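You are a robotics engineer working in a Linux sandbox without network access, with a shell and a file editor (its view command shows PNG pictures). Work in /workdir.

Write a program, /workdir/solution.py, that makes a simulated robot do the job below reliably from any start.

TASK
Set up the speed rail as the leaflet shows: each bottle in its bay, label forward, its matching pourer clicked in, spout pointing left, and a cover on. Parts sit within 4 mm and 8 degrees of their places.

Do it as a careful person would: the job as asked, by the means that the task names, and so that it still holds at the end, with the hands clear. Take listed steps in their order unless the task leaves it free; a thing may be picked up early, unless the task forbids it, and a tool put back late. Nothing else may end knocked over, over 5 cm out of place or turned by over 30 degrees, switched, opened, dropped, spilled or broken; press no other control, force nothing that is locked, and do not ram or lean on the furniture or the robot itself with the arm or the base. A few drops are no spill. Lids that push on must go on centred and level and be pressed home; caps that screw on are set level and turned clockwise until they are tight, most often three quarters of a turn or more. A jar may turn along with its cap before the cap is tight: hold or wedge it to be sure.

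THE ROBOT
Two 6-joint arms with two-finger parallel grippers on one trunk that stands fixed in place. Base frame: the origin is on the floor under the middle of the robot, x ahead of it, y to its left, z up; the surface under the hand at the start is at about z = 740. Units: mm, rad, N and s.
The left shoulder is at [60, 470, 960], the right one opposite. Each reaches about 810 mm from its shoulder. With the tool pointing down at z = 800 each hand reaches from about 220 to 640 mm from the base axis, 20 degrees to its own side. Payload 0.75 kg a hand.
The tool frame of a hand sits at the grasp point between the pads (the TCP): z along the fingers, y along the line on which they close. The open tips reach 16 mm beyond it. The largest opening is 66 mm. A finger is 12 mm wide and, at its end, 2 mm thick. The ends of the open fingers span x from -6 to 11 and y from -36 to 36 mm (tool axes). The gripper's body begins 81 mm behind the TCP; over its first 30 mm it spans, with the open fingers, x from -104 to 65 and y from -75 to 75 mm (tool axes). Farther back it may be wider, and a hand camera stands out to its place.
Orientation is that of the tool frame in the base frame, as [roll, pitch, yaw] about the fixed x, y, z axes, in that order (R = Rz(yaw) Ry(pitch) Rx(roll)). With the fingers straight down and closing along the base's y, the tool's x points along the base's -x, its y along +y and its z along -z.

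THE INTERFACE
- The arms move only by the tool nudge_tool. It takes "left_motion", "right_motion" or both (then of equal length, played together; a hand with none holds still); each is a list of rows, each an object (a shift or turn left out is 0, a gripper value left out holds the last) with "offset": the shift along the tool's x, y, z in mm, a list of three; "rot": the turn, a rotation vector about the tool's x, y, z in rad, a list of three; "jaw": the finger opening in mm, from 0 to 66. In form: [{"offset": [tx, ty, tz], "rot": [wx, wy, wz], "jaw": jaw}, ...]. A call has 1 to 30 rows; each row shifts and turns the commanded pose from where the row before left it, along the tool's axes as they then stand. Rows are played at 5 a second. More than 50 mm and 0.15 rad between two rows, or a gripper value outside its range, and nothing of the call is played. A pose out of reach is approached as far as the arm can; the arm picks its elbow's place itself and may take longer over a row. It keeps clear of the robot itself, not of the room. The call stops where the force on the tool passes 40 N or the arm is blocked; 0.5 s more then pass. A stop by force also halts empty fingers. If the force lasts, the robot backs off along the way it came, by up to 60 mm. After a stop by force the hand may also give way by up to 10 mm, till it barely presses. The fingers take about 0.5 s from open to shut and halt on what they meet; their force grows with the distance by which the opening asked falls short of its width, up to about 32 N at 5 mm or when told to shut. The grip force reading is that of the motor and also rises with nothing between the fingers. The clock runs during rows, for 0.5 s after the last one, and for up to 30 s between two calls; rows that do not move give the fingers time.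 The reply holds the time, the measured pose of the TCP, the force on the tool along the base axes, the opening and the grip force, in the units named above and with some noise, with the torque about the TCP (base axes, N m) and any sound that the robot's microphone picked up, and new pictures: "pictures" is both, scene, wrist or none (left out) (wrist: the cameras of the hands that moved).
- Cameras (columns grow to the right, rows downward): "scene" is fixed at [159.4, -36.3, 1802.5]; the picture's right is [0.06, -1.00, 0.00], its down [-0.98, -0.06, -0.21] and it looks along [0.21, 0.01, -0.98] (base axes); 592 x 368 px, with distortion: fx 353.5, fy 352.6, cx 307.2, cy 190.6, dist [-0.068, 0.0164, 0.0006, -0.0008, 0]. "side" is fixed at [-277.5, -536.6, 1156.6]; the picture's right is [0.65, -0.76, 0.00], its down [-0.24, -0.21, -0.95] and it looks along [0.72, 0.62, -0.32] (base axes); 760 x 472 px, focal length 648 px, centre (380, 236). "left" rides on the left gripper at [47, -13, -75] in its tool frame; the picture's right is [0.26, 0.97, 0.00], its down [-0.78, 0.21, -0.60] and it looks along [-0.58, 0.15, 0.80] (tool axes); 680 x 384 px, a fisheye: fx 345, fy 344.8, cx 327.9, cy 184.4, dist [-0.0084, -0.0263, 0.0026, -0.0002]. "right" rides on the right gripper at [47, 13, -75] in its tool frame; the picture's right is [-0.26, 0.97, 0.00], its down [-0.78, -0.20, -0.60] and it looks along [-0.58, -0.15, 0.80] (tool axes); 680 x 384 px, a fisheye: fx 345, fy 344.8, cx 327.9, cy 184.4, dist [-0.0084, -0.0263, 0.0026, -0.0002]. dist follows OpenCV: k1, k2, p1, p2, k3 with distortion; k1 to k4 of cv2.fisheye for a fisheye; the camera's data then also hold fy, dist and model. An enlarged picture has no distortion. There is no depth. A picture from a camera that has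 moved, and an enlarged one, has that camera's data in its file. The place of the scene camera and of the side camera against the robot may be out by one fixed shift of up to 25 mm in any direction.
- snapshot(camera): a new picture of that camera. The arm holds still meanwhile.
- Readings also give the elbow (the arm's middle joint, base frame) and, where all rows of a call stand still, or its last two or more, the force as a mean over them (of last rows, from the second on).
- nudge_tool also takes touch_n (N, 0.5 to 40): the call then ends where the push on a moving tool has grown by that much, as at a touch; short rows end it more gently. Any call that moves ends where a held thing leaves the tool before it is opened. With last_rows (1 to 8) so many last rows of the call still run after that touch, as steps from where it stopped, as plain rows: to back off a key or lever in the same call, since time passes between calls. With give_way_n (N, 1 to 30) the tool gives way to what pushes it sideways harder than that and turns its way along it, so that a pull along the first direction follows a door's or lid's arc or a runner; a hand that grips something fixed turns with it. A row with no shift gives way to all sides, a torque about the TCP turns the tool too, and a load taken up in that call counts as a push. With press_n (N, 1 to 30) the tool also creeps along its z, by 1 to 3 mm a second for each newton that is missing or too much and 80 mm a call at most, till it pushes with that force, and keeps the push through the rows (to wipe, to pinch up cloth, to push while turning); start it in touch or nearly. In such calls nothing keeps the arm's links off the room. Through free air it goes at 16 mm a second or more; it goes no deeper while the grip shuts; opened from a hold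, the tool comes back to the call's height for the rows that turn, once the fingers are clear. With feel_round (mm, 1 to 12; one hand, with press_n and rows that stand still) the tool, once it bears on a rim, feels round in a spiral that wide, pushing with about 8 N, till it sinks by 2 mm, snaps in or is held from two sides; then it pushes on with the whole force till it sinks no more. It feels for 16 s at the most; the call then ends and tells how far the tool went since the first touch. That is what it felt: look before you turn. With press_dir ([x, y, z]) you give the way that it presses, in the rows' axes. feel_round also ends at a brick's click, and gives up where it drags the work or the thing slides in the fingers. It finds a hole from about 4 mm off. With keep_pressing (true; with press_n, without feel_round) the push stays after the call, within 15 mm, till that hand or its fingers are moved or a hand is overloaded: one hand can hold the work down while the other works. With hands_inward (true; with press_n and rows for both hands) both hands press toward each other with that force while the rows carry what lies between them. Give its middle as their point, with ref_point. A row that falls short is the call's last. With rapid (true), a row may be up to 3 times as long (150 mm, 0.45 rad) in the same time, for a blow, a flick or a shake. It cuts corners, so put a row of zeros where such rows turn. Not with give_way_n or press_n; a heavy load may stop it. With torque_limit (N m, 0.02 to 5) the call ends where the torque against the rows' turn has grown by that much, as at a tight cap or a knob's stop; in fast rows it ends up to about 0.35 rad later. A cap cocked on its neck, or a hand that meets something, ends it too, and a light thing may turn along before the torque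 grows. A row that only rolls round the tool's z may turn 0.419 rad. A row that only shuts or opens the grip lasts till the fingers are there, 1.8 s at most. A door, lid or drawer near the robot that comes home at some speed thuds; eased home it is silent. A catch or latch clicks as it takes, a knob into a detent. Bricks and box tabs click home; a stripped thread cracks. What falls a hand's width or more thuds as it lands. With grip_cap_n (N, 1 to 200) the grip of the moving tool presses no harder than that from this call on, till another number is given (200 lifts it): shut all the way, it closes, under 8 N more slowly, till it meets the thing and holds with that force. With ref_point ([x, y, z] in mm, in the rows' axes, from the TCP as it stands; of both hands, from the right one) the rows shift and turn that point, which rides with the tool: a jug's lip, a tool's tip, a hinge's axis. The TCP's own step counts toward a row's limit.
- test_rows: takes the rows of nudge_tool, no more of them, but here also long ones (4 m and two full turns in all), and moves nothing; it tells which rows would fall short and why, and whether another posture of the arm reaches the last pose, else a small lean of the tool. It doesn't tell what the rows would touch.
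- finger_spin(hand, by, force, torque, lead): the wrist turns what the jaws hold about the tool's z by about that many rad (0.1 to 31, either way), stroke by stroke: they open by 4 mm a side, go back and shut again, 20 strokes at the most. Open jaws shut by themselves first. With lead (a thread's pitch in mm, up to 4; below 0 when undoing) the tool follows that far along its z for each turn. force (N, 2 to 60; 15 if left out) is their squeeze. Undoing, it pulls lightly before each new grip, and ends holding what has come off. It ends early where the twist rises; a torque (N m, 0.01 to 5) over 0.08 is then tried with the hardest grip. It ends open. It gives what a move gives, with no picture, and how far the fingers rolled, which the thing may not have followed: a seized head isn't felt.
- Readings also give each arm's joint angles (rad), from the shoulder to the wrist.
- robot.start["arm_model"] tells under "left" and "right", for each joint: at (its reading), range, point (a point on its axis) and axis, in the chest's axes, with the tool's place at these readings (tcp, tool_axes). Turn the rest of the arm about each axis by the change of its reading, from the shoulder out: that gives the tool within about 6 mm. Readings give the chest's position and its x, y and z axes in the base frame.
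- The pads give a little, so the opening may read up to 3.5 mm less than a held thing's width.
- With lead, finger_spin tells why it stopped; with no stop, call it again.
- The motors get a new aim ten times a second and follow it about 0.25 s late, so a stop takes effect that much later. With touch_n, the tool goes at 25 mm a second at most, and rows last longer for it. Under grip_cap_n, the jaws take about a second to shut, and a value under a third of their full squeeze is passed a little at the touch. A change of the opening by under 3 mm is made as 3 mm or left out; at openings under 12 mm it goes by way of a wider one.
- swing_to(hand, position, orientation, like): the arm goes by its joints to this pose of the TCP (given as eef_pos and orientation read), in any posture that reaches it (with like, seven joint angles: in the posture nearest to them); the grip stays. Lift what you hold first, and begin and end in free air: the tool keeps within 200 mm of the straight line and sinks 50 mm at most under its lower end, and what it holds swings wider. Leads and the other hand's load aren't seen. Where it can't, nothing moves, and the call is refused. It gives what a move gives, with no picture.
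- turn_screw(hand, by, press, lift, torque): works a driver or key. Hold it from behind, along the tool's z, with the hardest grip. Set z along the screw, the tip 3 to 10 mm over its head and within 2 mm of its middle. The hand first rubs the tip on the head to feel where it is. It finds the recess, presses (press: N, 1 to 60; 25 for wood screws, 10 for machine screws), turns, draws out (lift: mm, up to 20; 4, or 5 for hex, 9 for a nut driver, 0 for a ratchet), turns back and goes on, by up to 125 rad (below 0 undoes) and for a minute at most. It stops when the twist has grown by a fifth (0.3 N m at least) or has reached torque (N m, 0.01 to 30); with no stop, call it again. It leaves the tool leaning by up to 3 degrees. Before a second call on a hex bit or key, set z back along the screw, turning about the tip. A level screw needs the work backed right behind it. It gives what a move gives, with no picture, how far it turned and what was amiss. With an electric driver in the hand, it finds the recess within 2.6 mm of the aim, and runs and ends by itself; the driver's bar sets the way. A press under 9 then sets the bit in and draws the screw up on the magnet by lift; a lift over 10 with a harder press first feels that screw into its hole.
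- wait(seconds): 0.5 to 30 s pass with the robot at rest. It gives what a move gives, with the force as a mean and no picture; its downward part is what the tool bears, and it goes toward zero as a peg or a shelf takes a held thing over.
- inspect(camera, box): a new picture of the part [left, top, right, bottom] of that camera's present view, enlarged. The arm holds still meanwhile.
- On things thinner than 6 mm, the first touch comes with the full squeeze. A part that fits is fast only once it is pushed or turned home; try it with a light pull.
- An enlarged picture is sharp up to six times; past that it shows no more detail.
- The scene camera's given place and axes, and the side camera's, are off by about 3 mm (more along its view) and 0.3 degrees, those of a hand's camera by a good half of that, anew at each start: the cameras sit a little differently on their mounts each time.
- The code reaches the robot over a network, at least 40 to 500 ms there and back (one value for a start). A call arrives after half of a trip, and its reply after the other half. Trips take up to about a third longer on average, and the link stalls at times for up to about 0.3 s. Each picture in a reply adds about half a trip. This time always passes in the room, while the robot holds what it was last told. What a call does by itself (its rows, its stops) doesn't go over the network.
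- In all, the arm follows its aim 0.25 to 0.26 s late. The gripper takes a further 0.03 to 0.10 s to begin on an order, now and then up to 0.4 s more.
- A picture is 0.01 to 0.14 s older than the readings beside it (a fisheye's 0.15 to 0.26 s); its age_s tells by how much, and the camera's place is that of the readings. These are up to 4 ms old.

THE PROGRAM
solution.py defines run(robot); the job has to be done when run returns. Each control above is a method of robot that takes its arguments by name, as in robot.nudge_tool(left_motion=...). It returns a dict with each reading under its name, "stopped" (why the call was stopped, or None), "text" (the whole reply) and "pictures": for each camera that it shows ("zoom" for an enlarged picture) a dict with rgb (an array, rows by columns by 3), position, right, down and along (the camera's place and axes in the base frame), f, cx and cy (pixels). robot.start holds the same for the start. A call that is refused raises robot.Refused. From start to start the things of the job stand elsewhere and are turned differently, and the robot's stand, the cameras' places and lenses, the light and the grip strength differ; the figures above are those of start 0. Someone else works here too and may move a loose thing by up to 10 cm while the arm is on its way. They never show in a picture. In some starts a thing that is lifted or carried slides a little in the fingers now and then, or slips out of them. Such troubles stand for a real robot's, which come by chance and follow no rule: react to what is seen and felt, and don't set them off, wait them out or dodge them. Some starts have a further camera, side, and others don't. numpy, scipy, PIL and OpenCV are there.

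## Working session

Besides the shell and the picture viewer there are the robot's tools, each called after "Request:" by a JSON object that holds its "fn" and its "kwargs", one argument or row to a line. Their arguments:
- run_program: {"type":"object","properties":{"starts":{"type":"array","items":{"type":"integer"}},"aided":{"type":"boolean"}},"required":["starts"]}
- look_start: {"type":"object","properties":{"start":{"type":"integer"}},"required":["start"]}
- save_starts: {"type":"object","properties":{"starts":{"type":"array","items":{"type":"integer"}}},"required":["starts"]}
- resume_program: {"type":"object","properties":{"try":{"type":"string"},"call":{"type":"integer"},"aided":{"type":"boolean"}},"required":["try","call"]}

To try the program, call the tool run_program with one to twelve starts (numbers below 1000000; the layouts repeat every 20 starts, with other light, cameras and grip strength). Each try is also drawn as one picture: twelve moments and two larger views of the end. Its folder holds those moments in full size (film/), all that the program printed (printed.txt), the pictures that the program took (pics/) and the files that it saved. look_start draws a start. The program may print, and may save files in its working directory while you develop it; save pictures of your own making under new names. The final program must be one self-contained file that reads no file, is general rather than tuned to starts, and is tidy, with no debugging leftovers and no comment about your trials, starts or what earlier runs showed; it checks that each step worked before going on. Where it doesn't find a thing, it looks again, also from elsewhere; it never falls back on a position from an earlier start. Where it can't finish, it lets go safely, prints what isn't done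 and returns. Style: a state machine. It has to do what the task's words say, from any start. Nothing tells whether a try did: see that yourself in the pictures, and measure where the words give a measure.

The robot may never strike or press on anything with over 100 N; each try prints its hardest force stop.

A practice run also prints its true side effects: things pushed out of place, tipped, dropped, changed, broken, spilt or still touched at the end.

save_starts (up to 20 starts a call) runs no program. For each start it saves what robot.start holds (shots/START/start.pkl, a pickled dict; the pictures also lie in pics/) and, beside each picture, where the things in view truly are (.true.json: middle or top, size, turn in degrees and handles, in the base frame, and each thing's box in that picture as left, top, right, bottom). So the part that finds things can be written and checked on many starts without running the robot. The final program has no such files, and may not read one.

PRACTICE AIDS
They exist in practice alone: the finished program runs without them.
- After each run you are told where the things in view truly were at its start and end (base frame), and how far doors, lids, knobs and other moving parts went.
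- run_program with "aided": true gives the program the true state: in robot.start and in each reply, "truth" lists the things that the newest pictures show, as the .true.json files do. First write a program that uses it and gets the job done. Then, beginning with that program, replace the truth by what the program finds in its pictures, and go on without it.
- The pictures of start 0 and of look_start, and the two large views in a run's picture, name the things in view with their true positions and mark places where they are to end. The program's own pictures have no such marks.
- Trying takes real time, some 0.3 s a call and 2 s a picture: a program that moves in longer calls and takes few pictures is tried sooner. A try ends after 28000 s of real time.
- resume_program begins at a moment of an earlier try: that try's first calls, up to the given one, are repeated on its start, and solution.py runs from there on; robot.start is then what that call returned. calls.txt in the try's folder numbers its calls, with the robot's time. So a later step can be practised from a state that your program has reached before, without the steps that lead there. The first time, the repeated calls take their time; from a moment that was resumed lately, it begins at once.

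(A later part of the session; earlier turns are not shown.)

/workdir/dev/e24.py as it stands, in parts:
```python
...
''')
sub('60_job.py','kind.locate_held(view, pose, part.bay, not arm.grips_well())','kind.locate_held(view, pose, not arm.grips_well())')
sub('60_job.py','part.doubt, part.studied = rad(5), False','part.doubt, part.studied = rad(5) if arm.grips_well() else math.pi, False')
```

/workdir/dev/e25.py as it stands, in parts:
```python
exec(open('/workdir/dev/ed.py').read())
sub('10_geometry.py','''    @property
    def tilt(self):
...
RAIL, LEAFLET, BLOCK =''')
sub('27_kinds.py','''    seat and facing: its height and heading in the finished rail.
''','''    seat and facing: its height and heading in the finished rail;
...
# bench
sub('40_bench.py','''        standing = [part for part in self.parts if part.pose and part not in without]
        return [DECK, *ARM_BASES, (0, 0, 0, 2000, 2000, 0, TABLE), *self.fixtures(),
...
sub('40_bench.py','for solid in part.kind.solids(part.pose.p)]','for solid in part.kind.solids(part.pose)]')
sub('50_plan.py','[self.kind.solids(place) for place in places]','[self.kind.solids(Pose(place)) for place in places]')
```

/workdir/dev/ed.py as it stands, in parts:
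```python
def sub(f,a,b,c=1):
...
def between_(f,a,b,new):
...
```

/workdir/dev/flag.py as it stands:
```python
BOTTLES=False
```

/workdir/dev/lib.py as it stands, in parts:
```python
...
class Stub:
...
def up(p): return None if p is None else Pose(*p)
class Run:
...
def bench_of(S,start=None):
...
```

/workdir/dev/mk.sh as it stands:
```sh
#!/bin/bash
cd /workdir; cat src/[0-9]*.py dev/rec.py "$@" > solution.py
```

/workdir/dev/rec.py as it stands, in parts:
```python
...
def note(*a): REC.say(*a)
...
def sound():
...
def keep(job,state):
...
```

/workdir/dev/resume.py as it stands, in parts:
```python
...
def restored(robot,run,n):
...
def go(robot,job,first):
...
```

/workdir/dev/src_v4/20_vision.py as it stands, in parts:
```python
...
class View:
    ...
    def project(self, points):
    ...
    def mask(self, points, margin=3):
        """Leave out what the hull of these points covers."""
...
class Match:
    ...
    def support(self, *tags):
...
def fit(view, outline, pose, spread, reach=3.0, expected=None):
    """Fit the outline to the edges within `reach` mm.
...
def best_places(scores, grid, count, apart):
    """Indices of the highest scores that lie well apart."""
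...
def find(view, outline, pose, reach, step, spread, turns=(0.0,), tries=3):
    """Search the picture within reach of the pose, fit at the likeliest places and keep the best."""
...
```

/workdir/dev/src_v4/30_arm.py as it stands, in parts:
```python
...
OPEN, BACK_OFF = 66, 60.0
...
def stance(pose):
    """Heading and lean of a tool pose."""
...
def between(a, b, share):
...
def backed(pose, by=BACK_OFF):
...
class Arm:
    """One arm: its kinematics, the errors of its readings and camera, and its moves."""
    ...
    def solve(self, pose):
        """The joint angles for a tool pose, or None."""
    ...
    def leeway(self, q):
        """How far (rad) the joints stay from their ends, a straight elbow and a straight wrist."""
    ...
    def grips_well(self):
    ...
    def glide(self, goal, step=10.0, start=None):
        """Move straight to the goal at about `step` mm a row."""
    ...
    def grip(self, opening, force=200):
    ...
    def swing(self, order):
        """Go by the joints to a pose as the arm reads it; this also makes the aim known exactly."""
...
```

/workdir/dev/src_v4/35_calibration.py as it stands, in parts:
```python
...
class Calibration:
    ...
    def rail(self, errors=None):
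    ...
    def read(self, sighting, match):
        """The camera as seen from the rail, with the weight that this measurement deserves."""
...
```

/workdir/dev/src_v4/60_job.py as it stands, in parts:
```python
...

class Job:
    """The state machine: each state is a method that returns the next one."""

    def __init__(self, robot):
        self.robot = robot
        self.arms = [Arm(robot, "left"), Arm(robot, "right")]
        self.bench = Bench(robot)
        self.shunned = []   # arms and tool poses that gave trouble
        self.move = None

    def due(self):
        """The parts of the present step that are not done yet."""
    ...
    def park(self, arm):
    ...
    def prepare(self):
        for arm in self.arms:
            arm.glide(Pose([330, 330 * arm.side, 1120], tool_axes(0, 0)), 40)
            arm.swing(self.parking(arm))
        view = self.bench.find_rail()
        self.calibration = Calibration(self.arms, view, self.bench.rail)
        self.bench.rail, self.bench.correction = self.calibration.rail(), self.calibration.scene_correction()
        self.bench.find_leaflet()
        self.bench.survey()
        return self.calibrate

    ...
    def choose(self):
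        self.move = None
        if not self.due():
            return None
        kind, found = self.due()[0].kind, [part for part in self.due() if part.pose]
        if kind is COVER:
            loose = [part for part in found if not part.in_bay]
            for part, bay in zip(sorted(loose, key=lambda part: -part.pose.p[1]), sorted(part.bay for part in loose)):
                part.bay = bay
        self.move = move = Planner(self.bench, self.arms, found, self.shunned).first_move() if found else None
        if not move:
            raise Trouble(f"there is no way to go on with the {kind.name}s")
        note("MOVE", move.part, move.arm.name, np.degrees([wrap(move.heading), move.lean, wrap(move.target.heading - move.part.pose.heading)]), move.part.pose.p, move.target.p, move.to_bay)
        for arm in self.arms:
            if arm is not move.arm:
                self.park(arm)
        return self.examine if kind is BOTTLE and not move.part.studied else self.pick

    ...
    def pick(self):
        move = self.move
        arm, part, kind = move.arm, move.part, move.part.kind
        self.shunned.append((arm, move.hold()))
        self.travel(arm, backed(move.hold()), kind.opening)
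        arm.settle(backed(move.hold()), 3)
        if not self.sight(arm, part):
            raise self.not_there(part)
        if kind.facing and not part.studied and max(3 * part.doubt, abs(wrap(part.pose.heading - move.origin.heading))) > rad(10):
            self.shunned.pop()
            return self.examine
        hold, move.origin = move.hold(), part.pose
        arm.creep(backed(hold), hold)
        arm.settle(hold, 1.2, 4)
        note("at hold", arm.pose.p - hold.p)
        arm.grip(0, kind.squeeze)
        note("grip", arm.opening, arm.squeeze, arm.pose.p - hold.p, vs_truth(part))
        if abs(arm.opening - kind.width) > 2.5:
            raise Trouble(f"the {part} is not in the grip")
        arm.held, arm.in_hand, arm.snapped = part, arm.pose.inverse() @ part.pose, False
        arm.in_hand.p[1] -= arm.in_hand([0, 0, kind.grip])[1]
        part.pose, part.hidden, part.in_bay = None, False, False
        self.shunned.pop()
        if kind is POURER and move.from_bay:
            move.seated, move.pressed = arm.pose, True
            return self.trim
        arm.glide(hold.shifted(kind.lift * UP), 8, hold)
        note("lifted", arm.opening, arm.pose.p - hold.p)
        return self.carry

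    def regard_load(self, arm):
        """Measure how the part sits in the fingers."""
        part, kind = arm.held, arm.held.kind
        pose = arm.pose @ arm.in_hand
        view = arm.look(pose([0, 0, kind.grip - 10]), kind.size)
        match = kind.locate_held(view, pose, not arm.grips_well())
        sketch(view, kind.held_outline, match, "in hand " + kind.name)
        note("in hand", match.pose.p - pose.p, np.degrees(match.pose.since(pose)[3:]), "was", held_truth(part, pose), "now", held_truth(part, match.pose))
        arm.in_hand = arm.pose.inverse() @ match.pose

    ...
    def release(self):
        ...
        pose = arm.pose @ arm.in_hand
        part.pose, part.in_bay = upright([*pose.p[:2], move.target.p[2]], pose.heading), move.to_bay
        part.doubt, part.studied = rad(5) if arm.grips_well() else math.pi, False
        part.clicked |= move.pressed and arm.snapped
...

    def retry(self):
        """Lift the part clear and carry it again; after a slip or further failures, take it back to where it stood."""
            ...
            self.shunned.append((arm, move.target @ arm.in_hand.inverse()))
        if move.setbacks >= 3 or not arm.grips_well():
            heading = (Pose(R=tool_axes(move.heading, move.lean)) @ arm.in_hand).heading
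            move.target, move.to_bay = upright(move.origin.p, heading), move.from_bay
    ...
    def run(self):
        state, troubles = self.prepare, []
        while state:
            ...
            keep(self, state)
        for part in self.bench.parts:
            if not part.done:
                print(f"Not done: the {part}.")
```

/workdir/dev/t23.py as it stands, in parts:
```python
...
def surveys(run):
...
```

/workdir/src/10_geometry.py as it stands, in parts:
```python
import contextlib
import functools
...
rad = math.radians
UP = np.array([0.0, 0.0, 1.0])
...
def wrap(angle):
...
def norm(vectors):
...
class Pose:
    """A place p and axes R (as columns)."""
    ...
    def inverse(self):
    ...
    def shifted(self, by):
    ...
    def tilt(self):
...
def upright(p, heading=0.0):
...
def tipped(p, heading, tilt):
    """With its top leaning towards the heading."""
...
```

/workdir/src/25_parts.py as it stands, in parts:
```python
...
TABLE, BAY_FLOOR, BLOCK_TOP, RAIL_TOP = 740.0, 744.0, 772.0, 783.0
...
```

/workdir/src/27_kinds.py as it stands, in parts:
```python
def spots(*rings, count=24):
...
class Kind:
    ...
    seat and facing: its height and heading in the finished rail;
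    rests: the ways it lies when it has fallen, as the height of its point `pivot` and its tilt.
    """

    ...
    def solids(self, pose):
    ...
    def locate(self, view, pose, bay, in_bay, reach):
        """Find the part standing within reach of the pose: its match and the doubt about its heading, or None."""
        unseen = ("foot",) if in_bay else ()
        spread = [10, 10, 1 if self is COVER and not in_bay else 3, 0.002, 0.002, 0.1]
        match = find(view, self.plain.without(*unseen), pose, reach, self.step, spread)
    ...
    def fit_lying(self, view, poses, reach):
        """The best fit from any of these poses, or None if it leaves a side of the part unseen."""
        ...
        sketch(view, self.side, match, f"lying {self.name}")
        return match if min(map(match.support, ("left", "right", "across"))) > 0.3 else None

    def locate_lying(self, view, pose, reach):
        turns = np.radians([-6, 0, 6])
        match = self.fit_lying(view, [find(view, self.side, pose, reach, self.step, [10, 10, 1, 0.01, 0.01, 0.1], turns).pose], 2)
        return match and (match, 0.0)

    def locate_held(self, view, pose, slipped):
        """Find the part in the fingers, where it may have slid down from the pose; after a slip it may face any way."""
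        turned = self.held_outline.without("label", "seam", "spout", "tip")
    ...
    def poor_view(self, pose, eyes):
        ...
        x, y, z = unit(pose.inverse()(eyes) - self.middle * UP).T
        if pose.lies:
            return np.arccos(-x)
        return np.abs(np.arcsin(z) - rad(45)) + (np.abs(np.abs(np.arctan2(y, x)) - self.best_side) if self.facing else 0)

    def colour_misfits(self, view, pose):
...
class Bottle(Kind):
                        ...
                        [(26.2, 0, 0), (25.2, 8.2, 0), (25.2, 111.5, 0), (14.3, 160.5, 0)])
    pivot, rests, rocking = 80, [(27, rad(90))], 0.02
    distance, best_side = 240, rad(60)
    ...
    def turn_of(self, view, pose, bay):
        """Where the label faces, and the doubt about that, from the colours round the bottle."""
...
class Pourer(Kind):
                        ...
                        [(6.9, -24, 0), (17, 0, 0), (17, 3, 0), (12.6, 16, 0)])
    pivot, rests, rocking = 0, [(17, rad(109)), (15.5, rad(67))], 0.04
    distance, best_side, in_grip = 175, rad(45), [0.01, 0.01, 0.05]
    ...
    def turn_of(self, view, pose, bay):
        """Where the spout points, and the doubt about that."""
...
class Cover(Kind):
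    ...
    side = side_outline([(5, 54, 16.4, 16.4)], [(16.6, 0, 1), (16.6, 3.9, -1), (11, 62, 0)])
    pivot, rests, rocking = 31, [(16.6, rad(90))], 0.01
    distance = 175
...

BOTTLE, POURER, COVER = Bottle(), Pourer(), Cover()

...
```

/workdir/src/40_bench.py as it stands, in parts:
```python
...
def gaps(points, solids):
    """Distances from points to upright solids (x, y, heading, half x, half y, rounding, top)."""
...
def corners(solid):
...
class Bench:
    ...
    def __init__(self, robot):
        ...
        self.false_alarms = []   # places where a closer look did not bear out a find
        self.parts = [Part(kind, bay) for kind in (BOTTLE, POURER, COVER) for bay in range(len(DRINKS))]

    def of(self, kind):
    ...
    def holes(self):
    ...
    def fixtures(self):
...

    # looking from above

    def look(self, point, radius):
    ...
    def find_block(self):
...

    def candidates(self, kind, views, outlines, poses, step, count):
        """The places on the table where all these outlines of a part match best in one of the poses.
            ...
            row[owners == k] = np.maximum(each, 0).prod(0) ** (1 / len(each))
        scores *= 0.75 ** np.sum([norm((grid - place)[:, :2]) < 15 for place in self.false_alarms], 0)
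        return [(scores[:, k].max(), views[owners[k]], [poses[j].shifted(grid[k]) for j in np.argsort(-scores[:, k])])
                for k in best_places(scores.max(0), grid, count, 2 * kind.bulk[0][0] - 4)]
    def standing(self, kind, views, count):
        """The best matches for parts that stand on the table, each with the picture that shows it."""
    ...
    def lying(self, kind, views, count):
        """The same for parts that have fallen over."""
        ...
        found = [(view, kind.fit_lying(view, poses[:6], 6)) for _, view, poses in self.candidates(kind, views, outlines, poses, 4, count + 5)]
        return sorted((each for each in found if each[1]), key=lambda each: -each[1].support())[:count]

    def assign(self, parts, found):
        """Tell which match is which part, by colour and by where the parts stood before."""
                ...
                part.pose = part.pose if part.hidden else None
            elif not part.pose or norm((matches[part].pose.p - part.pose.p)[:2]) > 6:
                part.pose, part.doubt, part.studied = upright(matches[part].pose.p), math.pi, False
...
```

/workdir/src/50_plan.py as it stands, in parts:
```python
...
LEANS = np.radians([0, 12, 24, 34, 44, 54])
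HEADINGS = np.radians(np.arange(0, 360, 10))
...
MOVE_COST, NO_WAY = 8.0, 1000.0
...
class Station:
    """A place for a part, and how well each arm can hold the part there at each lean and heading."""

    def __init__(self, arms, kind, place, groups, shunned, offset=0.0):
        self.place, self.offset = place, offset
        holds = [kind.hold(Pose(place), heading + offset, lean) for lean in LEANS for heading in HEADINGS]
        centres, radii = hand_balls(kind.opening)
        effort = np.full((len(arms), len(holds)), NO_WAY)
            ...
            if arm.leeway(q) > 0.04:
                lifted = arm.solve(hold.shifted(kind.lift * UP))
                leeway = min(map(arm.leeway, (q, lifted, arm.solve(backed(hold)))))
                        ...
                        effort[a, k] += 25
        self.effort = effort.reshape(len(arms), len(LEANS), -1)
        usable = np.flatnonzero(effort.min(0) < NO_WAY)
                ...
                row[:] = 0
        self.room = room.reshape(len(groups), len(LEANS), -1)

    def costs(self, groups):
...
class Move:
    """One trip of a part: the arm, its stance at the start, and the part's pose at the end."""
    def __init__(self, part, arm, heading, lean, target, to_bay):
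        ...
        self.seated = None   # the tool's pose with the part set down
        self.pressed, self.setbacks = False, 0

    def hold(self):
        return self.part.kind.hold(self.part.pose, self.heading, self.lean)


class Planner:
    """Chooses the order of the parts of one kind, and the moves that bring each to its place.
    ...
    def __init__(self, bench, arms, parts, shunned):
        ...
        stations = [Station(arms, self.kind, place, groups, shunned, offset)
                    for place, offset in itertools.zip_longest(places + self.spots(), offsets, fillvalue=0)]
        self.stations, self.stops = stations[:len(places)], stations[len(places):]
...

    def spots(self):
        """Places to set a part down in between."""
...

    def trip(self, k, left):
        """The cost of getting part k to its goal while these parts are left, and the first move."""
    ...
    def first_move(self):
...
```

```bash
cd /workdir; cat > dev/e26.py <<'EOF'
exec(open('/workdir/dev/ed.py').read())
sub('27_kinds.py','BOTTLE, POURER, COVER = Bottle(), Pourer(), Cover()','KINDS = BOTTLE, POURER, COVER = Bottle(), Pourer(), Cover()')
sub('27_kinds.py','''        return match if min(map(match.support, ("left", "right", "across"))) > 0.3 else None''','''        return match if match.support() > 0.42 and min(map(match.support, ("left", "right", "across"))) > 0.25 else None''')
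sub('27_kinds.py','''    def locate_lying(self, view, pose, reach):
        turns = np.radians([-6, 0, 6])
        match = self.fit_lying(view, [find(view, self.side, pose, reach, self.step, [10, 10, 1, 0.01, 0.01, 0.1], turns).pose], 2)
        return match and (match, 0.0)
''','''    def locate_lying(self, view, pose, reach):
        pivot = pose([0, 0, self.pivot])
        poses = [tipped([*pivot[:2], TABLE + height], pose.heading, tilt) @ Pose(-self.pivot * UP) for height, tilt in self.rests]
        spread, turns = [10, 10, 1, 0.01, 0.01, 0.1], np.radians([-6, 0, 6])
        match = self.fit_lying(view, [find(view, self.side, each, reach, self.step, spread, turns).pose for each in poses], 2)
        return match and (match, 0.0)
''')
sub('27_kinds.py','''        unseen = ("foot",) if in_bay else ()
''','''        if pose.lies:
            return self.locate_lying(view, pose, reach)
        unseen = ("foot",) if in_bay else ()
''')
sub('27_kinds.py','"""Find the part standing within reach of the pose:','"""Find the part within reach of the pose:')
sub('40_bench.py','for kind in (BOTTLE, POURER, COVER) for bay in','for kind in KINDS for bay in')
sub('40_bench.py','''        return sorted((each for each in found if each[1]), key=lambda each: -each[1].support())[:count]
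''','''        found = [(view, match) for view, match in found if match and self.alarms_at(match.pose.p) < 2]
        return sorted(found, key=lambda each: -each[1].support())[:count]
''')
sub('40_bench.py','''        scores *= 0.75 ** np.sum([norm((grid - place)[:, :2]) < 15 for place in self.false_alarms], 0)
''','''        scores *= 0.75 ** self.alarms_at(grid)
''')
sub('40_bench.py','''    def candidates(self''','''    def alarms_at(self, places):
        return sum(norm(places - place) < 15 for place in self.false_alarms)

    def candidates(self''')
between_('40_bench.py','''            elif not part.pose or norm((matches''',None,'''            elif not part.pose or norm((matches[part].pose.p - part.pose.p)[:2]) > 6 or matches[part].pose.lies != part.pose.lies:
                part.pose, part.doubt, part.studied = matches[part].pose, math.pi, False
                if not part.pose.lies:
                    self.place(part)

    def place(self, part):
        """Take a closer look from above at where a part stands and which way it faces."""
        part.pose = upright(part.pose.p)
        if part.kind.facing:
            view = self.look(part.pose([0, 0, part.kind.grip / 2]), 80)
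            place = fit(view, part.kind.plain, part.pose, self.LEVEL, 2).pose.p
            heading, doubt = part.kind.turn_of(view, upright(place), part.bay)
            part.pose, part.doubt = upright(place, heading), doubt + rad(5)

    def survey(self, views=None, parts=None):
        """Find the parts that are not in the rail yet from above, or only these parts in these pictures."""
        def hide(solids):
            for view, solid in itertools.product(views, solids):
                view.mask(corners(solid))

        parts, in_block = parts or [part for part in self.parts if not part.in_bay], []
        if not views:
            above = self.find_block()
            matches = [find(above, POURER.plain, Pose(hole), 5, 1.2, self.LEVEL) for hole in self.holes()]
            in_block = [(above, match) for match in matches if match.support("flange") > 0.45]
            views = [self.look(self.rail([x, y, 0]), 170) for x in (-180, 0, 180) for y in (-260, 30, 320)]
        hide(self.fixtures()[:2] + self.fixtures()[3:])
        hide(solid for part in self.parts if part.pose and part not in parts for solid in part.kind.solids(part.pose))
        for kind in KINDS:
            sought = [part for part in parts if part.kind is kind]
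            if sought:
                found = in_block if kind is POURER else self.standing(kind, views, len(sought))
                hide(solid for _, match in found for solid in kind.solids(match.pose))
                if len(found) < len(sought):
                    found += self.lying(kind, views, len(sought) - len(found))
                    hide(solid for _, match in found for solid in kind.solids(match.pose))
                self.assign(sought, found)
''')
# planner
between_('50_plan.py','    def spots(self):','    def trip(self','')
sub('50_plan.py','places + self.spots()','places + bench.spots(self.kind, arms)')
sub('40_bench.py','''    # looking from above
''','''    def spots(self, kind, arms):
        """Places to set a part down in between."""
        if kind is POURER:
            return self.holes()
        grid = self.rail(np.array([(x, y, TABLE - RAIL_TOP) for x in range(-225, -60, 10) for y in range(-300, 300, 10)]))
        free = gaps(grid, [solid for solid in self.solids() if solid[-1] > TABLE]).min(1) - kind.bulk[0][0]
        stretch = np.max([norm((grid - arm.shoulder)[:, :2]) for arm in arms], 0)
        scores = np.where(free > 14, 500 + np.minimum(free, 45) - 0.4 * stretch, 0)
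        return [grid[k] for k in best_places(scores, grid, 6, 45) if scores[k] > 0]

    # looking from above
''')
sub('50_plan.py','''groups, shunned, offset=0.0):
        self.place, self.offset = place, offset
        holds = [kind.hold(Pose(place), heading + offset, lean) for lean in LEANS for heading in HEADINGS]
''','''groups, shunned, offset=0.0, leans=LEANS, lift=0):
        self.place, self.offset = place, offset
        holds = [kind.hold(Pose(place), heading + offset, lean) for lean in leans for heading in HEADINGS]
''')
sub('50_plan.py','lifted = arm.solve(hold.shifted(kind.lift * UP))','lifted = arm.solve(hold.shifted((lift or kind.lift) * UP))')
sub('50_plan.py','effort.reshape(len(arms), len(LEANS), -1)','effort.reshape(len(arms), len(leans), -1)')
sub('50_plan.py','room.reshape(len(groups), len(LEANS), -1)','room.reshape(len(groups), len(leans), -1)')
sub('50_plan.py','''        self.pressed, self.setbacks = False, 0

    def hold(self):
        return self.part.kind.hold(self.part.pose, self.heading, self.lean)
''','''        self.righting, self.pressed, self.setbacks = part.pose.lies, False, 0

    def hold(self):
        turned = self.part.pose.heading - self.origin.heading if self.righting else 0
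        return self.part.kind.hold(self.part.pose, self.heading + turned, self.lean)


def righting(bench, arms, part, shunned):
    """The best move that stands a fallen part up on a free spot, or None.

    The fingers close across the part. A bottle swings upright in them; the other parts turn with the tool.
    """
    kind, pose, step = part.kind, part.pose, rad(10)
    leans = np.arange(-7, 8) * step
    alike = [solid for other in bench.of(kind) if other.pose and other is not part for solid in kind.solids(other.pose)]
    groups = [bench.solids(without=bench.of(kind)), alike]
    start = Station(arms, kind, pose([0, 0, kind.grip]) - kind.grip * UP, [groups[0] + alike], shunned, pose.heading, leans, kind.hoist)
    starts = start.costs([0]).reshape(len(arms), len(leans), -1)
    best, move = NO_WAY, None
    for spot in bench.spots(kind, arms):
        ends = Station(arms, kind, spot, groups, shunned, 0, leans).costs([0, 1]).reshape(starts.shape)
        for a, first, (way, back) in itertools.product(range(len(arms)), range(len(leans)), ((1, 0), (-1, len(HEADINGS) // 2))):
            last = first + (0 if kind is BOTTLE else way * round(pose.tilt / step))
            if 0 <= last < len(leans) and starts[a, first, back] + ends[a, last].min() < best:
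                best, target = starts[a, first, back] + ends[a, last].min(), upright(spot, HEADINGS[ends[a, last].argmin() - back])
                move = Move(part, arms[a], pose.heading + HEADINGS[back], leans[first], target, False)
    return move
''')
sub('27_kinds.py','pivot, rests, rocking = 80, [(27, rad(90))], 0.02','pivot, rests, rocking, hoist = 80, [(27, rad(90))], 0.02, 180')
sub('27_kinds.py','pivot, rests, rocking = 0, [(17, rad(109)), (15.5, rad(67))], 0.04','pivot, rests, rocking, hoist = 0, [(17, rad(109)), (15.5, rad(67))], 0.04, 80')
sub('27_kinds.py','pivot, rests, rocking = 31, [(16.6, rad(90))], 0.01','pivot, rests, rocking, hoist = 31, [(16.6, rad(90))], 0.01, 80')
sub('27_kinds.py','''as the height of its point `pivot` and its tilt.
''','''as the height of its point `pivot` and its tilt;
    hoist: how far it is lifted from there.
''')
# job
sub('60_job.py','''        self.move = move = Planner(self.bench, self.arms, found, self.shunned).first_move() if found else None
        if not move:
''','''        standing = [part for part in found if not part.pose.lies]
        rightings = (righting(self.bench, self.arms, part, self.shunned) for part in found if part.pose.lies)
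        move = next(filter(None, rightings), None) or standing and Planner(self.bench, self.arms, standing, self.shunned).first_move()
        if not move:
''')
sub('60_job.py','''        for arm in self.arms:
            if arm is not move.arm:
                self.park(arm)
        return self.examine if kind is BOTTLE and not move.part.studied else self.pick
''','''        for arm in self.arms:
            if arm is not move.arm:
                self.park(arm)
        self.move = move
        return self.examine if (kind is BOTTLE or move.righting) and not move.part.studied else self.pick
''')
sub('60_job.py','''        arm.glide(hold.shifted(kind.lift * UP), 8, hold)
        note("lifted", arm.opening, arm.pose.p - hold.p)
        return self.carry
''','''        if move.righting:
            return self.hoist
        arm.glide(hold.shifted(kind.lift * UP), 8, hold)
        note("lifted", arm.opening, arm.pose.p - hold.p)
        return self.carry

    def hoist(self):
        """Lift a fallen part till there is room to turn it. In a light grip, a bottle swings down by itself."""
        move = self.move
        arm, kind, hold = move.arm, move.part.kind, move.arm.pose
        if kind is BOTTLE:
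            arm.grip(0, 10)
            arm.in_hand = hold.inverse() @ upright(hold(kind.pad) - kind.grip * UP, move.origin.heading)
        move.heading, move.lean = stance(move.target @ arm.in_hand.inverse())
        move.origin = move.target
        arm.glide(hold.shifted(kind.hoist * UP), 6)
        note("hoisted", arm.opening, arm.squeeze, arm.pose.p - hold.p)
        arm.grip(0, kind.squeeze)
        self.regard_load(arm)
        return self.carry
''')
sub('60_job.py','kind.locate_held(view, pose, not arm.grips_well())','kind.locate_held(view, pose, self.move.righting or not arm.grips_well())')
sub('60_job.py','rad(5) if arm.grips_well() else math.pi','rad(5) if arm.grips_well() and not move.righting else math.pi')
between_('60_job.py','''        self.move = None
        if move:
            arm, arm.held''','    def retry','''        state = self.survey
        if move:
            arm, part = move.arm, move.part
            for end, in_bay in ((move.origin, move.from_bay), (move.target, move.to_bay)):
                if arm.held and in_bay and norm((arm.pose(arm.in_hand.p) - end.p)[:2]) < 30:   # it may have fallen into its place
                    part.pose, part.doubt, part.in_bay, state = end, math.pi, True, self.check
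            arm.held, self.move = None, move if state == self.check else None
            arm.grip(min(max(arm.opening, part.kind.opening), OPEN))
            if arm.leeway(arm.solve(backed(arm.pose))) > 0.02:
                arm.glide(backed(arm.pose))
        for arm in self.arms:
            arm.swing(arm.aim)
        return state

''')
EOF
python dev/e26.py; cat > dev/t27.py <<'EOF'
exec(open('/workdir/dev/t23.py').read().split("if __name__")[0])
import time
MID={BOTTLE:80,COVER:31,POURER:16.7}
for arg in sys.argv[1:]:
    run,names=arg.split(':'); R,out=surveys(run); seen=[]
    for big,S,T in out:
      b=bench_of(S); V=None
      arms=[Arm(Stub(R.start),n) for n in ('left','right')]
      for a,e in zip(arms,S['errors']): a.errors=e
      for kind in KINDS:
        if kind.name[0] not in names: continue
        for t in T:
            P=np.array(t['centre'],float)
            if kind.name in t['name'] and 'block' not in t['name'] and t['tilt']>30 and 700<P[2]<770 and all(norm(P-q)>60 or k is not kind for k,q in seen):
                seen.append((kind,P)); V=V or [R.view(n,up(S['corr'])) for n in big]; v=min(V,key=lambda v:np.abs(v.project(P)/v.size-.5).max())
                m=kind.fit_lying(v,[find(v,kind.side,tipped(P,a,rad(t['tilt']))@Pose(-MID[kind]*UP),8,2,[10,10,.5,.003,.003,.2],tries=1).pose for a in HEADINGS],2)
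                if not m: print(run,t['name'],P,'no fit'); continue
                part=next(p for p in b.of(kind)[::-1] if p.pose is None or p is b.of(kind)[0]); old=part.pose; part.pose=m.pose; t0=time.time()
                mv=righting(b,arms,part,[]); part.pose=old
                print(run,t['name'],P,'h %.0f tilt %.0f'%(np.degrees(m.pose.heading),np.degrees(m.pose.tilt)),mv and (mv.arm.name,np.degrees([wrap(mv.heading),mv.lean]).round(),mv.target.p.round()),'%.0fs'%(time.time()-t0))
EOF
(python dev/t27.py 028_start0:bc 028_start2:bc 028_start3:bc > /tmp/a.txt 2>&1) & python dev/t27.py 029_start4:pc 029_start5:p 029_start6:p 029_start9:p 028_start1:b 027_start47:bc > /tmp/b.txt 2>&1; wait; cat /tmp/a.txt /tmp/b.txt | cut -c1-170
```

```text
028_start0 lime batch bottle [ 582. -140.  768.] h 70 tilt 90 None 2s
028_start0 berry batch bottle [292. 111. 766.] h 103 tilt 91 None 2s
028_start0 syrup batch bottle [527. 145. 766.] no fit
028_start0 gin batch bottle [ 638. -248.  766.] h -22 tilt 91 ('right', array([-22.,  60.]), array([ 349., -128.,  740.])) 1s
028_start0 dust cover [ 265. -186.  757.] h -60 tilt 90 None 2s
028_start0 dust cover [ 405. -233.  757.] h -165 tilt 90 ('right', array([-165.,  -20.]), array([ 299., -108.,  740.])) 2s
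028_start0 dust cover [368. 193. 757.] h -94 tilt 90 ('left', array([86., 50.]), array([308.,  52., 740.])) 2s
028_start2 lime batch bottle [ 262. -187.  766.] h 104 tilt 90 ('right', array([104.,  40.]), array([287., -72., 740.])) 2s
028_start2 syrup batch bottle [419. 132. 768.] h -99 tilt 89 ('left', array([-99.,  20.]), array([349., 168., 740.])) 2s
028_start2 rum batch bottle [683. 201. 768.] h -116 tilt 91 None 1s
028_start2 gin batch bottle [373. -47. 766.] h 22 tilt 92 ('right', array([22., 20.]), array([ 297., -172.,  740.])) 2s
028_start2 dust cover [370.  23. 757.] h 90 tilt 90 None 1s
028_start2 berry batch bottle [330. 194. 766.] h -80 tilt 91 None 1s
028_start2 dust cover [ 477. -332.  757.] h 131 tilt 90 ('right', array([-49.,  50.]), array([ 317., -112.,  740.])) 1s
028_start2 dust cover [578. 289. 757.] h 134 tilt 90 ('left', array([-46.,  40.]), array([387., -72., 740.])) 1s
028_start2 dust cover [602.  78. 757.] h -34 tilt 91 None 1s
028_start3 berry batch bottle [334. 168. 766.] h -160 tilt 92 ('left', array([-160.,   20.]), array([287.,  84., 740.])) 2s
028_start3 rum batch bottle [315. 376. 766.] h 132 tilt 90 ('left', array([132.,  10.]), array([308., 114., 740.])) 2s
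028_start3 syrup batch bottle [576. 383. 766.] h 69 tilt 92 ('left', array([-111.,    0.]), array([308., 114., 740.])) 1s
028_start3 lime batch bottle [ 417. -235.  766.] h -91 tilt 90 ('right', array([-91.,  10.]), array([286., -66., 740.])) 1s
028_start3 dust cover [251. -77. 757.] h 29 tilt 91 ('right', array([ 29., -30.]), array([237., -15., 740.])) 2s
028_start3 dust cover [337. -51. 757.] h -125 tilt 90 None 1s
028_start3 dust cover [351. 249. 757.] h -162 tilt 90 None 2s
028_start3 dust cover [ 335. -149.  756.] h -180 tilt 90 ('right', array([-180.,  -20.]), array([236., -45., 740.])) 1s
028_start3 dust cover [ 682. -189.  757.] h -17 tilt 91 None 1s
029_start4 red pourer [440. 187. 751.] h 75 tilt 110 None 2s
029_start4 purple pourer [416. -72. 751.] h -141 tilt 110 None 2s
029_start4 green pourer [496.  92. 751.] h 98 tilt 110 None 1s
029_start4 dust cover [445. -16. 757.] h 44 tilt 90 None 1s
029_start4 purple pourer [334. -42. 751.] h -79 tilt 110 ('right', array([-79., -40.]), array([363.,  90., 772.])) 1s
029_start4 dust cover [ 545. -167.  757.] h 130 tilt 90 None 1s
029_start4 dust cover [432. 105. 757.] h 16 tilt 90 None 1s
029_start5 purple pourer [446. -37. 752.] h 105 tilt 111 None 1s
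029_start5 yellow pourer [328. -11. 752.] h -153 tilt 107 None 2s
029_start5 green pourer [449.  87. 752.] no fit
029_start6 red pourer [ 295. -114.  762.] h -139 tilt 66 None 2s
029_start6 blue pourer [380. 187. 762.] h -144 tilt 68 ('left', array([-144.,  -20.]), array([314., 106., 772.])) 2s
029_start9 purple pourer [ 260. -200.  751.] h -143 tilt 109 None 1s
028_start1 syrup batch bottle [706. 346. 766.] h -42 tilt 92 None 1s
028_start1 berry batch bottle [378. 277. 767.] h 23 tilt 91 ('left', array([23., 30.]), array([440.,  98., 740.])) 1s
028_start1 lime batch bottle [ 413. -215.  766.] h 127 tilt 91 ('right', array([127.,  20.]), array([ 459., -132.,  740.])) 1s
028_start1 gin batch bottle [ 581. -441.  766.] h -93 tilt 92 ('right', array([-93.,  20.]), array([370., -32., 740.])) 1s
027_start47 gin batch bottle [241. -72. 766.] h 86 tilt 90 ('right', array([-94.,   0.]), array([ 363., -148.,  740.])) 2s
027_start47 dust cover [288. 307. 757.] h 92 tilt 91 None 2s
```

```bash
cd /workdir; cat > dev/e27.py <<'EOF'
exec(open('/workdir/dev/ed.py').read())
between_('50_plan.py','def righting(','class Planner','''def righting(bench, arms, part, shunned):
    """The best move towards standing a fallen part up on a free spot, or None.

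    The fingers close across the part. A bottle swings upright in them. The other parts turn with
    the tool, and may first have to be laid down where the arm has room for that.
    """
    kind, pose, leans = part.kind, part.pose, np.radians(range(-70, 71, 10))
    alike = [solid for other in bench.of(kind) if other.pose and other is not part for solid in kind.solids(other.pose)]
    groups = [bench.solids(without=bench.of(kind)), alike]

    def costs(pose, turn=0.0):
        """By the tool's side, the arm, its lean while the part lies and the part's turn from this pose."""
        stations = [Station(arms, kind, pose([0, 0, kind.grip]) - kind.grip * UP, groups, shunned, pose.heading + back,
                            leans + turn * math.cos(back), kind.hoist if pose.lies else kind.lift) for back in (0, math.pi)]
        return np.array([station.costs([0, 1]).reshape(len(arms), len(leans), -1) for station in stations])

    targets = [Pose(spot) for spot in bench.spots(kind, arms)]
    ends = [costs(target, 0.0 if kind is BOTTLE else pose.tilt) for target in targets]
    if not ends:
        return None
    if kind is not BOTTLE:
        rest, height = np.min(ends, (0, 4))[..., None], pose([0, 0, kind.grip])[2]
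        for spot in bench.spots(BOTTLE, arms):
            targets.append(tipped([*spot[:2], height], 0, pose.tilt) @ Pose(-kind.grip * UP))
            there = costs(targets[-1])
            ends.append(there + 3 * MOVE_COST + (there + rest).min((0, 1, 2)))
    totals = costs(pose)[..., :1] + np.array(ends)
    k, back, a, lean, heading = np.unravel_index(totals.argmin(), totals.shape)
    grip = Pose(targets[k]([0, 0, kind.grip]))
    target = upright(grip.p, HEADINGS[heading]) @ grip.inverse() @ targets[k]
    return Move(part, arms[a], pose.heading + back * math.pi, leans[lean], target, False) if totals.min() < NO_WAY else None


''')
sub('60_job.py','''upright([*pose.p[:2], move.target.p[2]], pose.heading), move.to_bay''','''tipped([*pose.p[:2], move.target.p[2]], pose.heading, move.target.tilt), move.to_bay''')
sub('60_job.py','''        if move.setbacks >= 3 or not arm.grips_well():
''','''        if not move.righting and (move.setbacks >= 3 or not arm.grips_well()):
''')
sub('60_job.py','''        move.heading, move.lean = stance(move.target @ arm.in_hand.inverse())
        move.origin = move.target
''','')
between_('60_job.py','''        state, troubles = self.prepare, []''','''        for part in self.bench.parts:
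            if not part.done:''','''        state, effort = self.prepare, collections.Counter()   # by the number of parts done
        while state:
            done = sum(part.done for part in self.bench.parts)
            try:
                effort[done] += 1
                state = state()
            except (Trouble, self.robot.Refused) as trouble:
                print(f"{state.__name__}: {trouble}")
                note("TROUBLE", state.__name__, trouble, sound())
                effort[done] += 12
                state = None if state in (self.prepare, self.calibrate, self.abandon) else self.recover
            if effort[done] > (PATIENCE if state == self.survey else 2 * PATIENCE):
                state = None
            keep(self, state)
''')
sub('60_job.py','''class Job:''','''PATIENCE = 220   # states without progress before giving up; a trouble counts as twelve


class Job:''')
sub('10_geometry.py','import contextlib','import collections\nimport contextlib')
EOF
python dev/e27.py; sed -i "s/mv.target.p.round())/mv.target.p.round(),'FLAT' if mv.target.lies else '')/" dev/t27.py
(python dev/t27.py 028_start0:c 028_start2:c 028_start3:c > /tmp/a.txt 2>&1) & python dev/t27.py 029_start4:pc 029_start5:p 029_start6:p 029_start9:p 027_start47:bc > /tmp/b.txt 2>&1; wait; cat /tmp/a.txt /tmp/b.txt | sed 's/array//g' | cut -c1-170
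```

```text
028_start0 dust cover [ 265. -186.  757.] h -60 tilt 90 None 4s
028_start0 dust cover [ 405. -233.  757.] h -165 tilt 90 ('right', ([-165.,  -20.]), ([ 299., -108.,  740.]), '') 4s
028_start0 dust cover [368. 193. 757.] h -94 tilt 90 ('left', ([86., 50.]), ([308.,  52., 740.]), '') 4s
028_start2 dust cover [370.  23. 757.] h 90 tilt 90 ('right', ([90., 20.]), ([ 289., -161.,  757.]), 'FLAT') 4s
028_start2 dust cover [ 477. -332.  757.] h 131 tilt 90 ('right', ([-49.,  50.]), ([ 317., -112.,  740.]), '') 3s
028_start2 dust cover [578. 289. 757.] h 134 tilt 90 ('left', ([-46.,  40.]), ([387., -72., 740.]), '') 3s
028_start2 dust cover [602.  78. 757.] h -34 tilt 91 None 3s
028_start3 dust cover [251. -77. 757.] h 29 tilt 91 ('right', ([ 29., -30.]), ([237., -15., 740.]), '') 4s
028_start3 dust cover [337. -51. 757.] h -125 tilt 90 ('right', ([55.,  0.]), ([ 262., -108.,  757.]), 'FLAT') 4s
028_start3 dust cover [351. 249. 757.] h -162 tilt 90 None 4s
028_start3 dust cover [ 335. -149.  756.] h -180 tilt 90 ('right', ([-180.,  -20.]), ([236., -45., 740.]), '') 4s
028_start3 dust cover [ 682. -189.  757.] h -17 tilt 91 None 3s
029_start4 red pourer [440. 187. 751.] h 75 tilt 110 ('left', ([-105.,   40.]), ([ 342., -196.,  757.]), 'FLAT') 3s
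029_start4 purple pourer [416. -72. 751.] h -141 tilt 110 None 3s
029_start4 green pourer [496.  92. 751.] h 98 tilt 110 None 3s
029_start4 dust cover [445. -16. 757.] h 44 tilt 90 ('right', ([44., 10.]), ([ 314., -156.,  756.]), 'FLAT') 4s
029_start4 purple pourer [334. -42. 751.] h -79 tilt 110 ('right', ([-79., -40.]), ([363.,  90., 772.]), '') 4s
029_start4 dust cover [ 545. -167.  757.] h 130 tilt 90 None 4s
029_start4 dust cover [432. 105. 757.] h 16 tilt 90 ('left', ([-164.,    0.]), ([374.,  -7., 757.]), 'FLAT') 4s
029_start5 purple pourer [446. -37. 752.] h 105 tilt 111 None 3s
029_start5 yellow pourer [328. -11. 752.] h -153 tilt 107 ('left', ([27.,  0.]), ([284.,  99., 757.]), 'FLAT') 3s
029_start5 green pourer [449.  87. 752.] no fit
029_start6 red pourer [ 295. -114.  762.] h -139 tilt 66 ('right', ([-139.,   20.]), ([292., -12., 756.]), 'FLAT') 5s
029_start6 blue pourer [380. 187. 762.] h -144 tilt 68 ('left', ([-144.,  -20.]), ([314., 106., 772.]), '') 5s
029_start9 purple pourer [ 260. -200.  751.] h -143 tilt 109 ('right', ([37., 10.]), ([278.,   4., 757.]), 'FLAT') 3s
027_start47 gin batch bottle [241. -72. 766.] h 86 tilt 90 ('right', ([-94.,   0.]), ([ 363., -148.,  740.]), '') 2s
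027_start47 dust cover [288. 307. 757.] h 92 tilt 91 None 3s
```

```bash
cd /workdir; cat > dev/main_r2.py <<'EOF'
def run(robot):
    robot,job=restored(robot,RUN,CALL)
    for p in job.bench.parts:
        if not p.in_bay: p.pose=None; p.done=False
        if p.kind.name in SKIP and not p.in_bay: p.done=True
    _choose=job.choose; N=[0]
    def choose():
        note('parts',[(str(p),p.pose.p.round().tolist(),'LIES') for p in job.bench.parts if p.pose and p.pose.lies])
        if N[0]>=MOVES: return None
        s=_choose(); N[0]+= s==job.pick; return s
    job.choose=choose
    go(robot,job,job.survey)
EOF
echo "RUN,CALL,SKIP,MOVES='027_start47',353,(),2" > dev/flag.py; dev/mk.sh dev/flag.py dev/resume.py dev/main_r2.py
```

```text
(no output)
```

Request:
{"fn": "resume_program", "kwargs": {
  "try": "027_start47",
  "call": 353,
  "aided": true
}}

```text
start 47: the program ran to its end; ended at 1213 s after 297 calls; force stops 0; side effects: none; picture: runs/030_start47/film.png
truly, at the start (base frame, mm): gin batch bottle middle [644.0, -185.0, 820.0], turned -144.0 degrees; dust cover middle [323.0, 98.0, 771.0], turned 69.0 degrees; rum batch bottle middle [350.0, 307.0, 820.0], turned -104.0 degrees; dust cover middle [309.0, -43.0, 771.0], turned 176.0 degrees; lime batch bottle middle [512.0, -210.0, 820.0], turned -163.0 degrees; dust cover middle [373.0, 17.0, 771.0], turned 102.0 degrees; syrup batch bottle middle [608.0, 392.0, 820.0], turned 96.0 degrees; dust cover middle [297.0, -123.0, 771.0], turned 49.0 degrees; berry batch bottle middle [314.0, 409.0, 820.0], turned -48.0 degrees; dust cover middle [286.0, -205.0, 771.0], turned -150.0 degrees; blue pourer middle [239.0, 183.0, 789.0], turned -64.0 degrees; red pourer middle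 [231.0, 79.0, 789.0], turned -144.0 degrees; green pourer middle [247.0, 287.0, 789.0], turned -19.0 degrees; yellow pourer middle [243.0, 235.0, 789.0], turned -94.0 degrees; purple pourer middle [235.0, 131.0, 789.0], turned -114.0 degrees; pourer block middle [239.0, 183.0, 756.0], turned -94.0 degrees
truly, at the end (base frame, mm): gin batch bottle middle [235.0, 7.0, 820.0], turned 87.0 degrees; dust cover middle [323.0, 98.0, 771.0], turned 69.0 degrees; rum batch bottle middle [460.0, 175.0, 824.0], turned -85.0 degrees; dust cover middle [190.0, 34.0, 771.0], turned 157.0 degrees; lime batch bottle middle [460.0, 90.0, 824.0], turned -90.0 degrees; dust cover middle [288.0, 307.0, 757.0], turned -178.0 degrees; syrup batch bottle middle [608.0, 392.0, 820.0], turned 96.0 degrees; dust cover middle [190.0, -112.0, 771.0], turned -15.0 degrees; berry batch bottle middle [459.0, -80.0, 824.0], turned -75.0 degrees; dust cover middle [286.0, -205.0, 771.0], turned -150.0 degrees; blue pourer middle [239.0, 183.0, 789.0], turned -64.0 degrees; red pourer middle [231.0, 79.0, 789.0], turned -144.0 degrees; green pourer middle [247.0, 287.0, 789.0], turned -19.0 degrees; yellow pourer middle [243.0, 235.0, 789.0], turned -94.0 degrees; purple pourer middle [235.0, 131.0, 789.0], turned -114.0 degrees; ice strainer middle [250.0, 700.0, 765.0], turned 90.0 degrees
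hoist: stopped in row 25 (right hand): the held thing left the tool; the commanded pose is now the measured one
examine: the gin bottle is not where it was
examine: the gin bottle is not where it was
examine: the gin bottle is not where it was
check: the rum bottle does not sit right yet
Not done: the gin bottle.
Not done: the rum bottle.
Not done: the syrup bottle.
Not done: the berry bottle.
Not done: the gin pourer.
Not done: the rum pourer.
Not done: the lime pourer.
Not done: the syrup pourer.
Not done: the berry pourer.
Not done: the gin cover.
Not done: the rum cover.
Not done: the lime cover.
Not done: the syrup cover.
Not done: the berry cover.
```

```bash
cd /workdir; grep -v "  down\|see lying cover\|see lying pourer" runs/030_start47/out.txt | cut -c1-210 | head -70; python - <<'EOF'
exec(open('/workdir/dev/lib.py').read())
R=Run('030_start47')
for i,(n,tag,k,o) in enumerate(R.log[:60]):
    if n=='nudge_tool' and 'right_motion' in k: print(i+1,len(k['right_motion']),k.get('grip_cap_n'),o['right_eef_pos'],o['right_gripper_width'],o['right_grasp_force'],o['right_contact_force'],o['stopped'])
EOF
```

```text
[10]   see lying bottle left0.68 right0.53 across0.70
[10]   see lying bottle left0.30 right0.22 across0.31
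[10]   see lying bottle left0.38 right0.43 across0.16
[10]   see lying bottle left0.36 right0.16 across0.27
[10]   see lying bottle left0.18 right0.38 across0.16
[10]   see lying bottle left0.35 right0.09 across0.08
[10]   see lying bottle left0.18 right0.25 across0.09
[17] missing ['berry bottle', 'syrup cover', 'berry cover']
[56]   see lying bottle left0.14 right0.25 across0.27
[56]   see lying bottle left0.40 right0.35 across0.29
[56]   see lying bottle left0.06 right0.42 across0.27
[56]   see lying bottle left0.34 right0.06 across0.21
[56]   see lying bottle left0.65 right0.35 across0.19
[56]   see lying bottle left0.47 right0.50 across0.42
[56] searched ['berry bottle: [-81.77 653.44  23.85] 168±180']
[56] parts [('syrup bottle', [241.0, -150.0, 767.0], 'LIES'), ('berry bottle', [377.0, 573.0, 768.0], 'LIES')]
[56] MOVE syrup bottle right [-93.98   0.   -76.02] [ 241.49 -149.57  767.32] [ 362.94 -147.75  740.  ] False
[59]   see lying bottle left0.69 right0.59 across0.48
[59] sight 0.0 syrup bottle: [-363.07 -543.66   28.46] 81±180
[59] parts [('syrup bottle', [245.0, -152.0, 768.0], 'LIES'), ('berry bottle', [377.0, 573.0, 768.0], 'LIES')]
[59] MOVE syrup bottle right [-93.4   0.  -76.6] [ 244.93 -151.66  768.46] [ 362.94 -147.75  740.  ] False
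[63]   see lying bottle left0.65 right0.66 across0.57
[63] sight 0.0 syrup bottle: [-363.59 -544.14   28.42] 80±180
[71] at hold [-4.69  3.09  0.94]
[72] grip 24.9 26.9 [-5.22  3.77  1.21] syrup bottle: [-363.59 -544.14   28.42] 80±180
[74] TROUBLE hoist stopped in row 25 (right hand): the held thing left the tool; the commanded pose is now the measured one 
[89]   see lying bottle left0.30 right0.19 across0.27
[89]   see lying bottle left0.27 right0.15 across0.13
[89]   see lying bottle left0.20 right0.34 across0.15
[89]   see lying bottle left0.15 right0.10 across0.32
[89]   see lying bottle left0.62 right0.01 across0.06
[89]   see lying bottle left0.03 right0.43 across0.11
[90] missing []
[90] parts [('berry bottle', [377.0, 573.0, 768.0], 'LIES')]
[90] MOVE gin bottle left [-30.    12.   146.91] [613.54 396.84 739.99] [464.82 263.04 744.  ] True
[94] sight None gin bottle: [378.54 389.84  -0.01] 37±27
[97] sight None gin bottle: [378.54 389.84  -0.01] 37±27
[100] sight None gin bottle: [378.54 389.84  -0.01] 37±27
[100] TROUBLE examine the gin bottle is not where it was 
[116]   see lying bottle left0.28 right0.15 across0.29
[116]   see lying bottle left0.18 right0.40 across0.17
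[116]   see lying bottle left0.22 right0.16 across0.13
[116]   see lying bottle left0.20 right0.28 across0.08
[116]   see lying bottle left0.04 right0.33 across0.15
[116]   see lying bottle left0.09 right0.13 across0.34
[116] missing []
[116] parts [('berry bottle', [377.0, 573.0, 768.0], 'LIES')]
[116] MOVE gin bottle left [-30.    12.   146.91] [613.54 396.84 739.99] [464.82 263.04 744.  ] True
[120] sight None gin bottle: [378.54 389.84  -0.01] 37±27
[123] sight None gin bottle: [378.54 389.84  -0.01] 37±27
[126] sight None gin bottle: [378.54 389.84  -0.01] 37±27
[126] TROUBLE examine the gin bottle is not where it was 
[142]   see lying bottle left0.09 right0.42 across0.37
[142]   see lying bottle left0.17 right0.37 across0.15
[142]   see lying bottle left0.27 right0.14 across0.13
[142]   see lying bottle left0.11 right0.14 across0.32
[142]   see lying bottle left0.03 right0.08 across0.34
[142]   see lying bottle left0.13 right0.26 across0.09
[142] missing ['lime cover']
[142] parts [('berry bottle', [377.0, 573.0, 768.0], 'LIES')]
[142] MOVE gin bottle left [-30.    12.   146.91] [613.54 396.84 739.99] [464.82 263.04 744.  ] True
[146] sight None gin bottle: [378.54 389.84  -0.01] 37±27
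[149] sight None gin bottle: [378.54 389.84  -0.01] 37±27
[152] sight None gin bottle: [378.54 389.84  -0.01] 37±27
[152] TROUBLE examine the gin bottle is not where it was 
[168]   see lying bottle left0.48 right0.33 across0.17
[168]   see lying bottle left0.05 right0.42 across0.22
[168]   see lying bottle left0.17 right0.31 across0.17
[168]   see lying bottle left0.25 right0.05 across0.36
[168]   see lying bottle left0.28 right0.14 across0.13
37 29 None [463.4, -344.0, 919.0] 65.5 0.0 [-7.7, -1.3, -1.5] None
38 1 None [463.5, -343.9, 919.1] 65.5 0.1 [-7.9, -0.6, -0.1] None
40 7 None [321.4, -310.4, 947.0] 65.5 0.0 [7.0, 2.9, -1.4] None
41 1 None [321.2, -310.6, 946.9] 65.5 0.1 [6.7, 2.1, -1.3] None
43 15 None [124.3, -202.5, 917.0] 65.5 0.1 [0.8, -6.5, -2.2] None
44 1 None [124.3, -202.1, 917.3] 65.5 0.0 [0.7, -6.0, -1.0] None
46 17 None [465.8, -140.4, 918.1] 65.5 0.2 [-9.0, -4.7, 0.1] None
47 1 None [465.9, -140.3, 918.2] 65.5 0.0 [-8.9, -5.5, -0.7] None
49 8 None [380.2, -176.6, 921.4] 65.5 0.0 [7.2, 5.5, -2.1] None
50 1 None [380.1, -176.6, 921.5] 65.5 0.1 [7.7, 5.1, -1.7] None
52 16 None [132.3, -76.0, 916.3] 65.5 0.0 [1.6, -7.3, 0.2] None
53 1 None [132.2, -75.9, 916.4] 65.5 0.0 [0.2, -6.9, -0.8] None
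55 30 None [170.6, -677.8, 1112.3] 65.5 0.0 [-2.2, 3.9, -5.1] None
56 2 None [168.2, -690.1, 1115.9] 65.5 0.1 [-1.9, 4.2, -6.2] None
57 28 None [277.3, -34.5, 915.2] 65.5 0.1 [-4.9, -9.7, -2.0] None
58 1 None [277.5, -34.0, 915.0] 65.5 0.1 [-6.1, -10.9, -1.1] None
60 5 None [256.3, -18.8, 828.5] 51.5 0.0 [1.0, 1.6, 3.7] None
```

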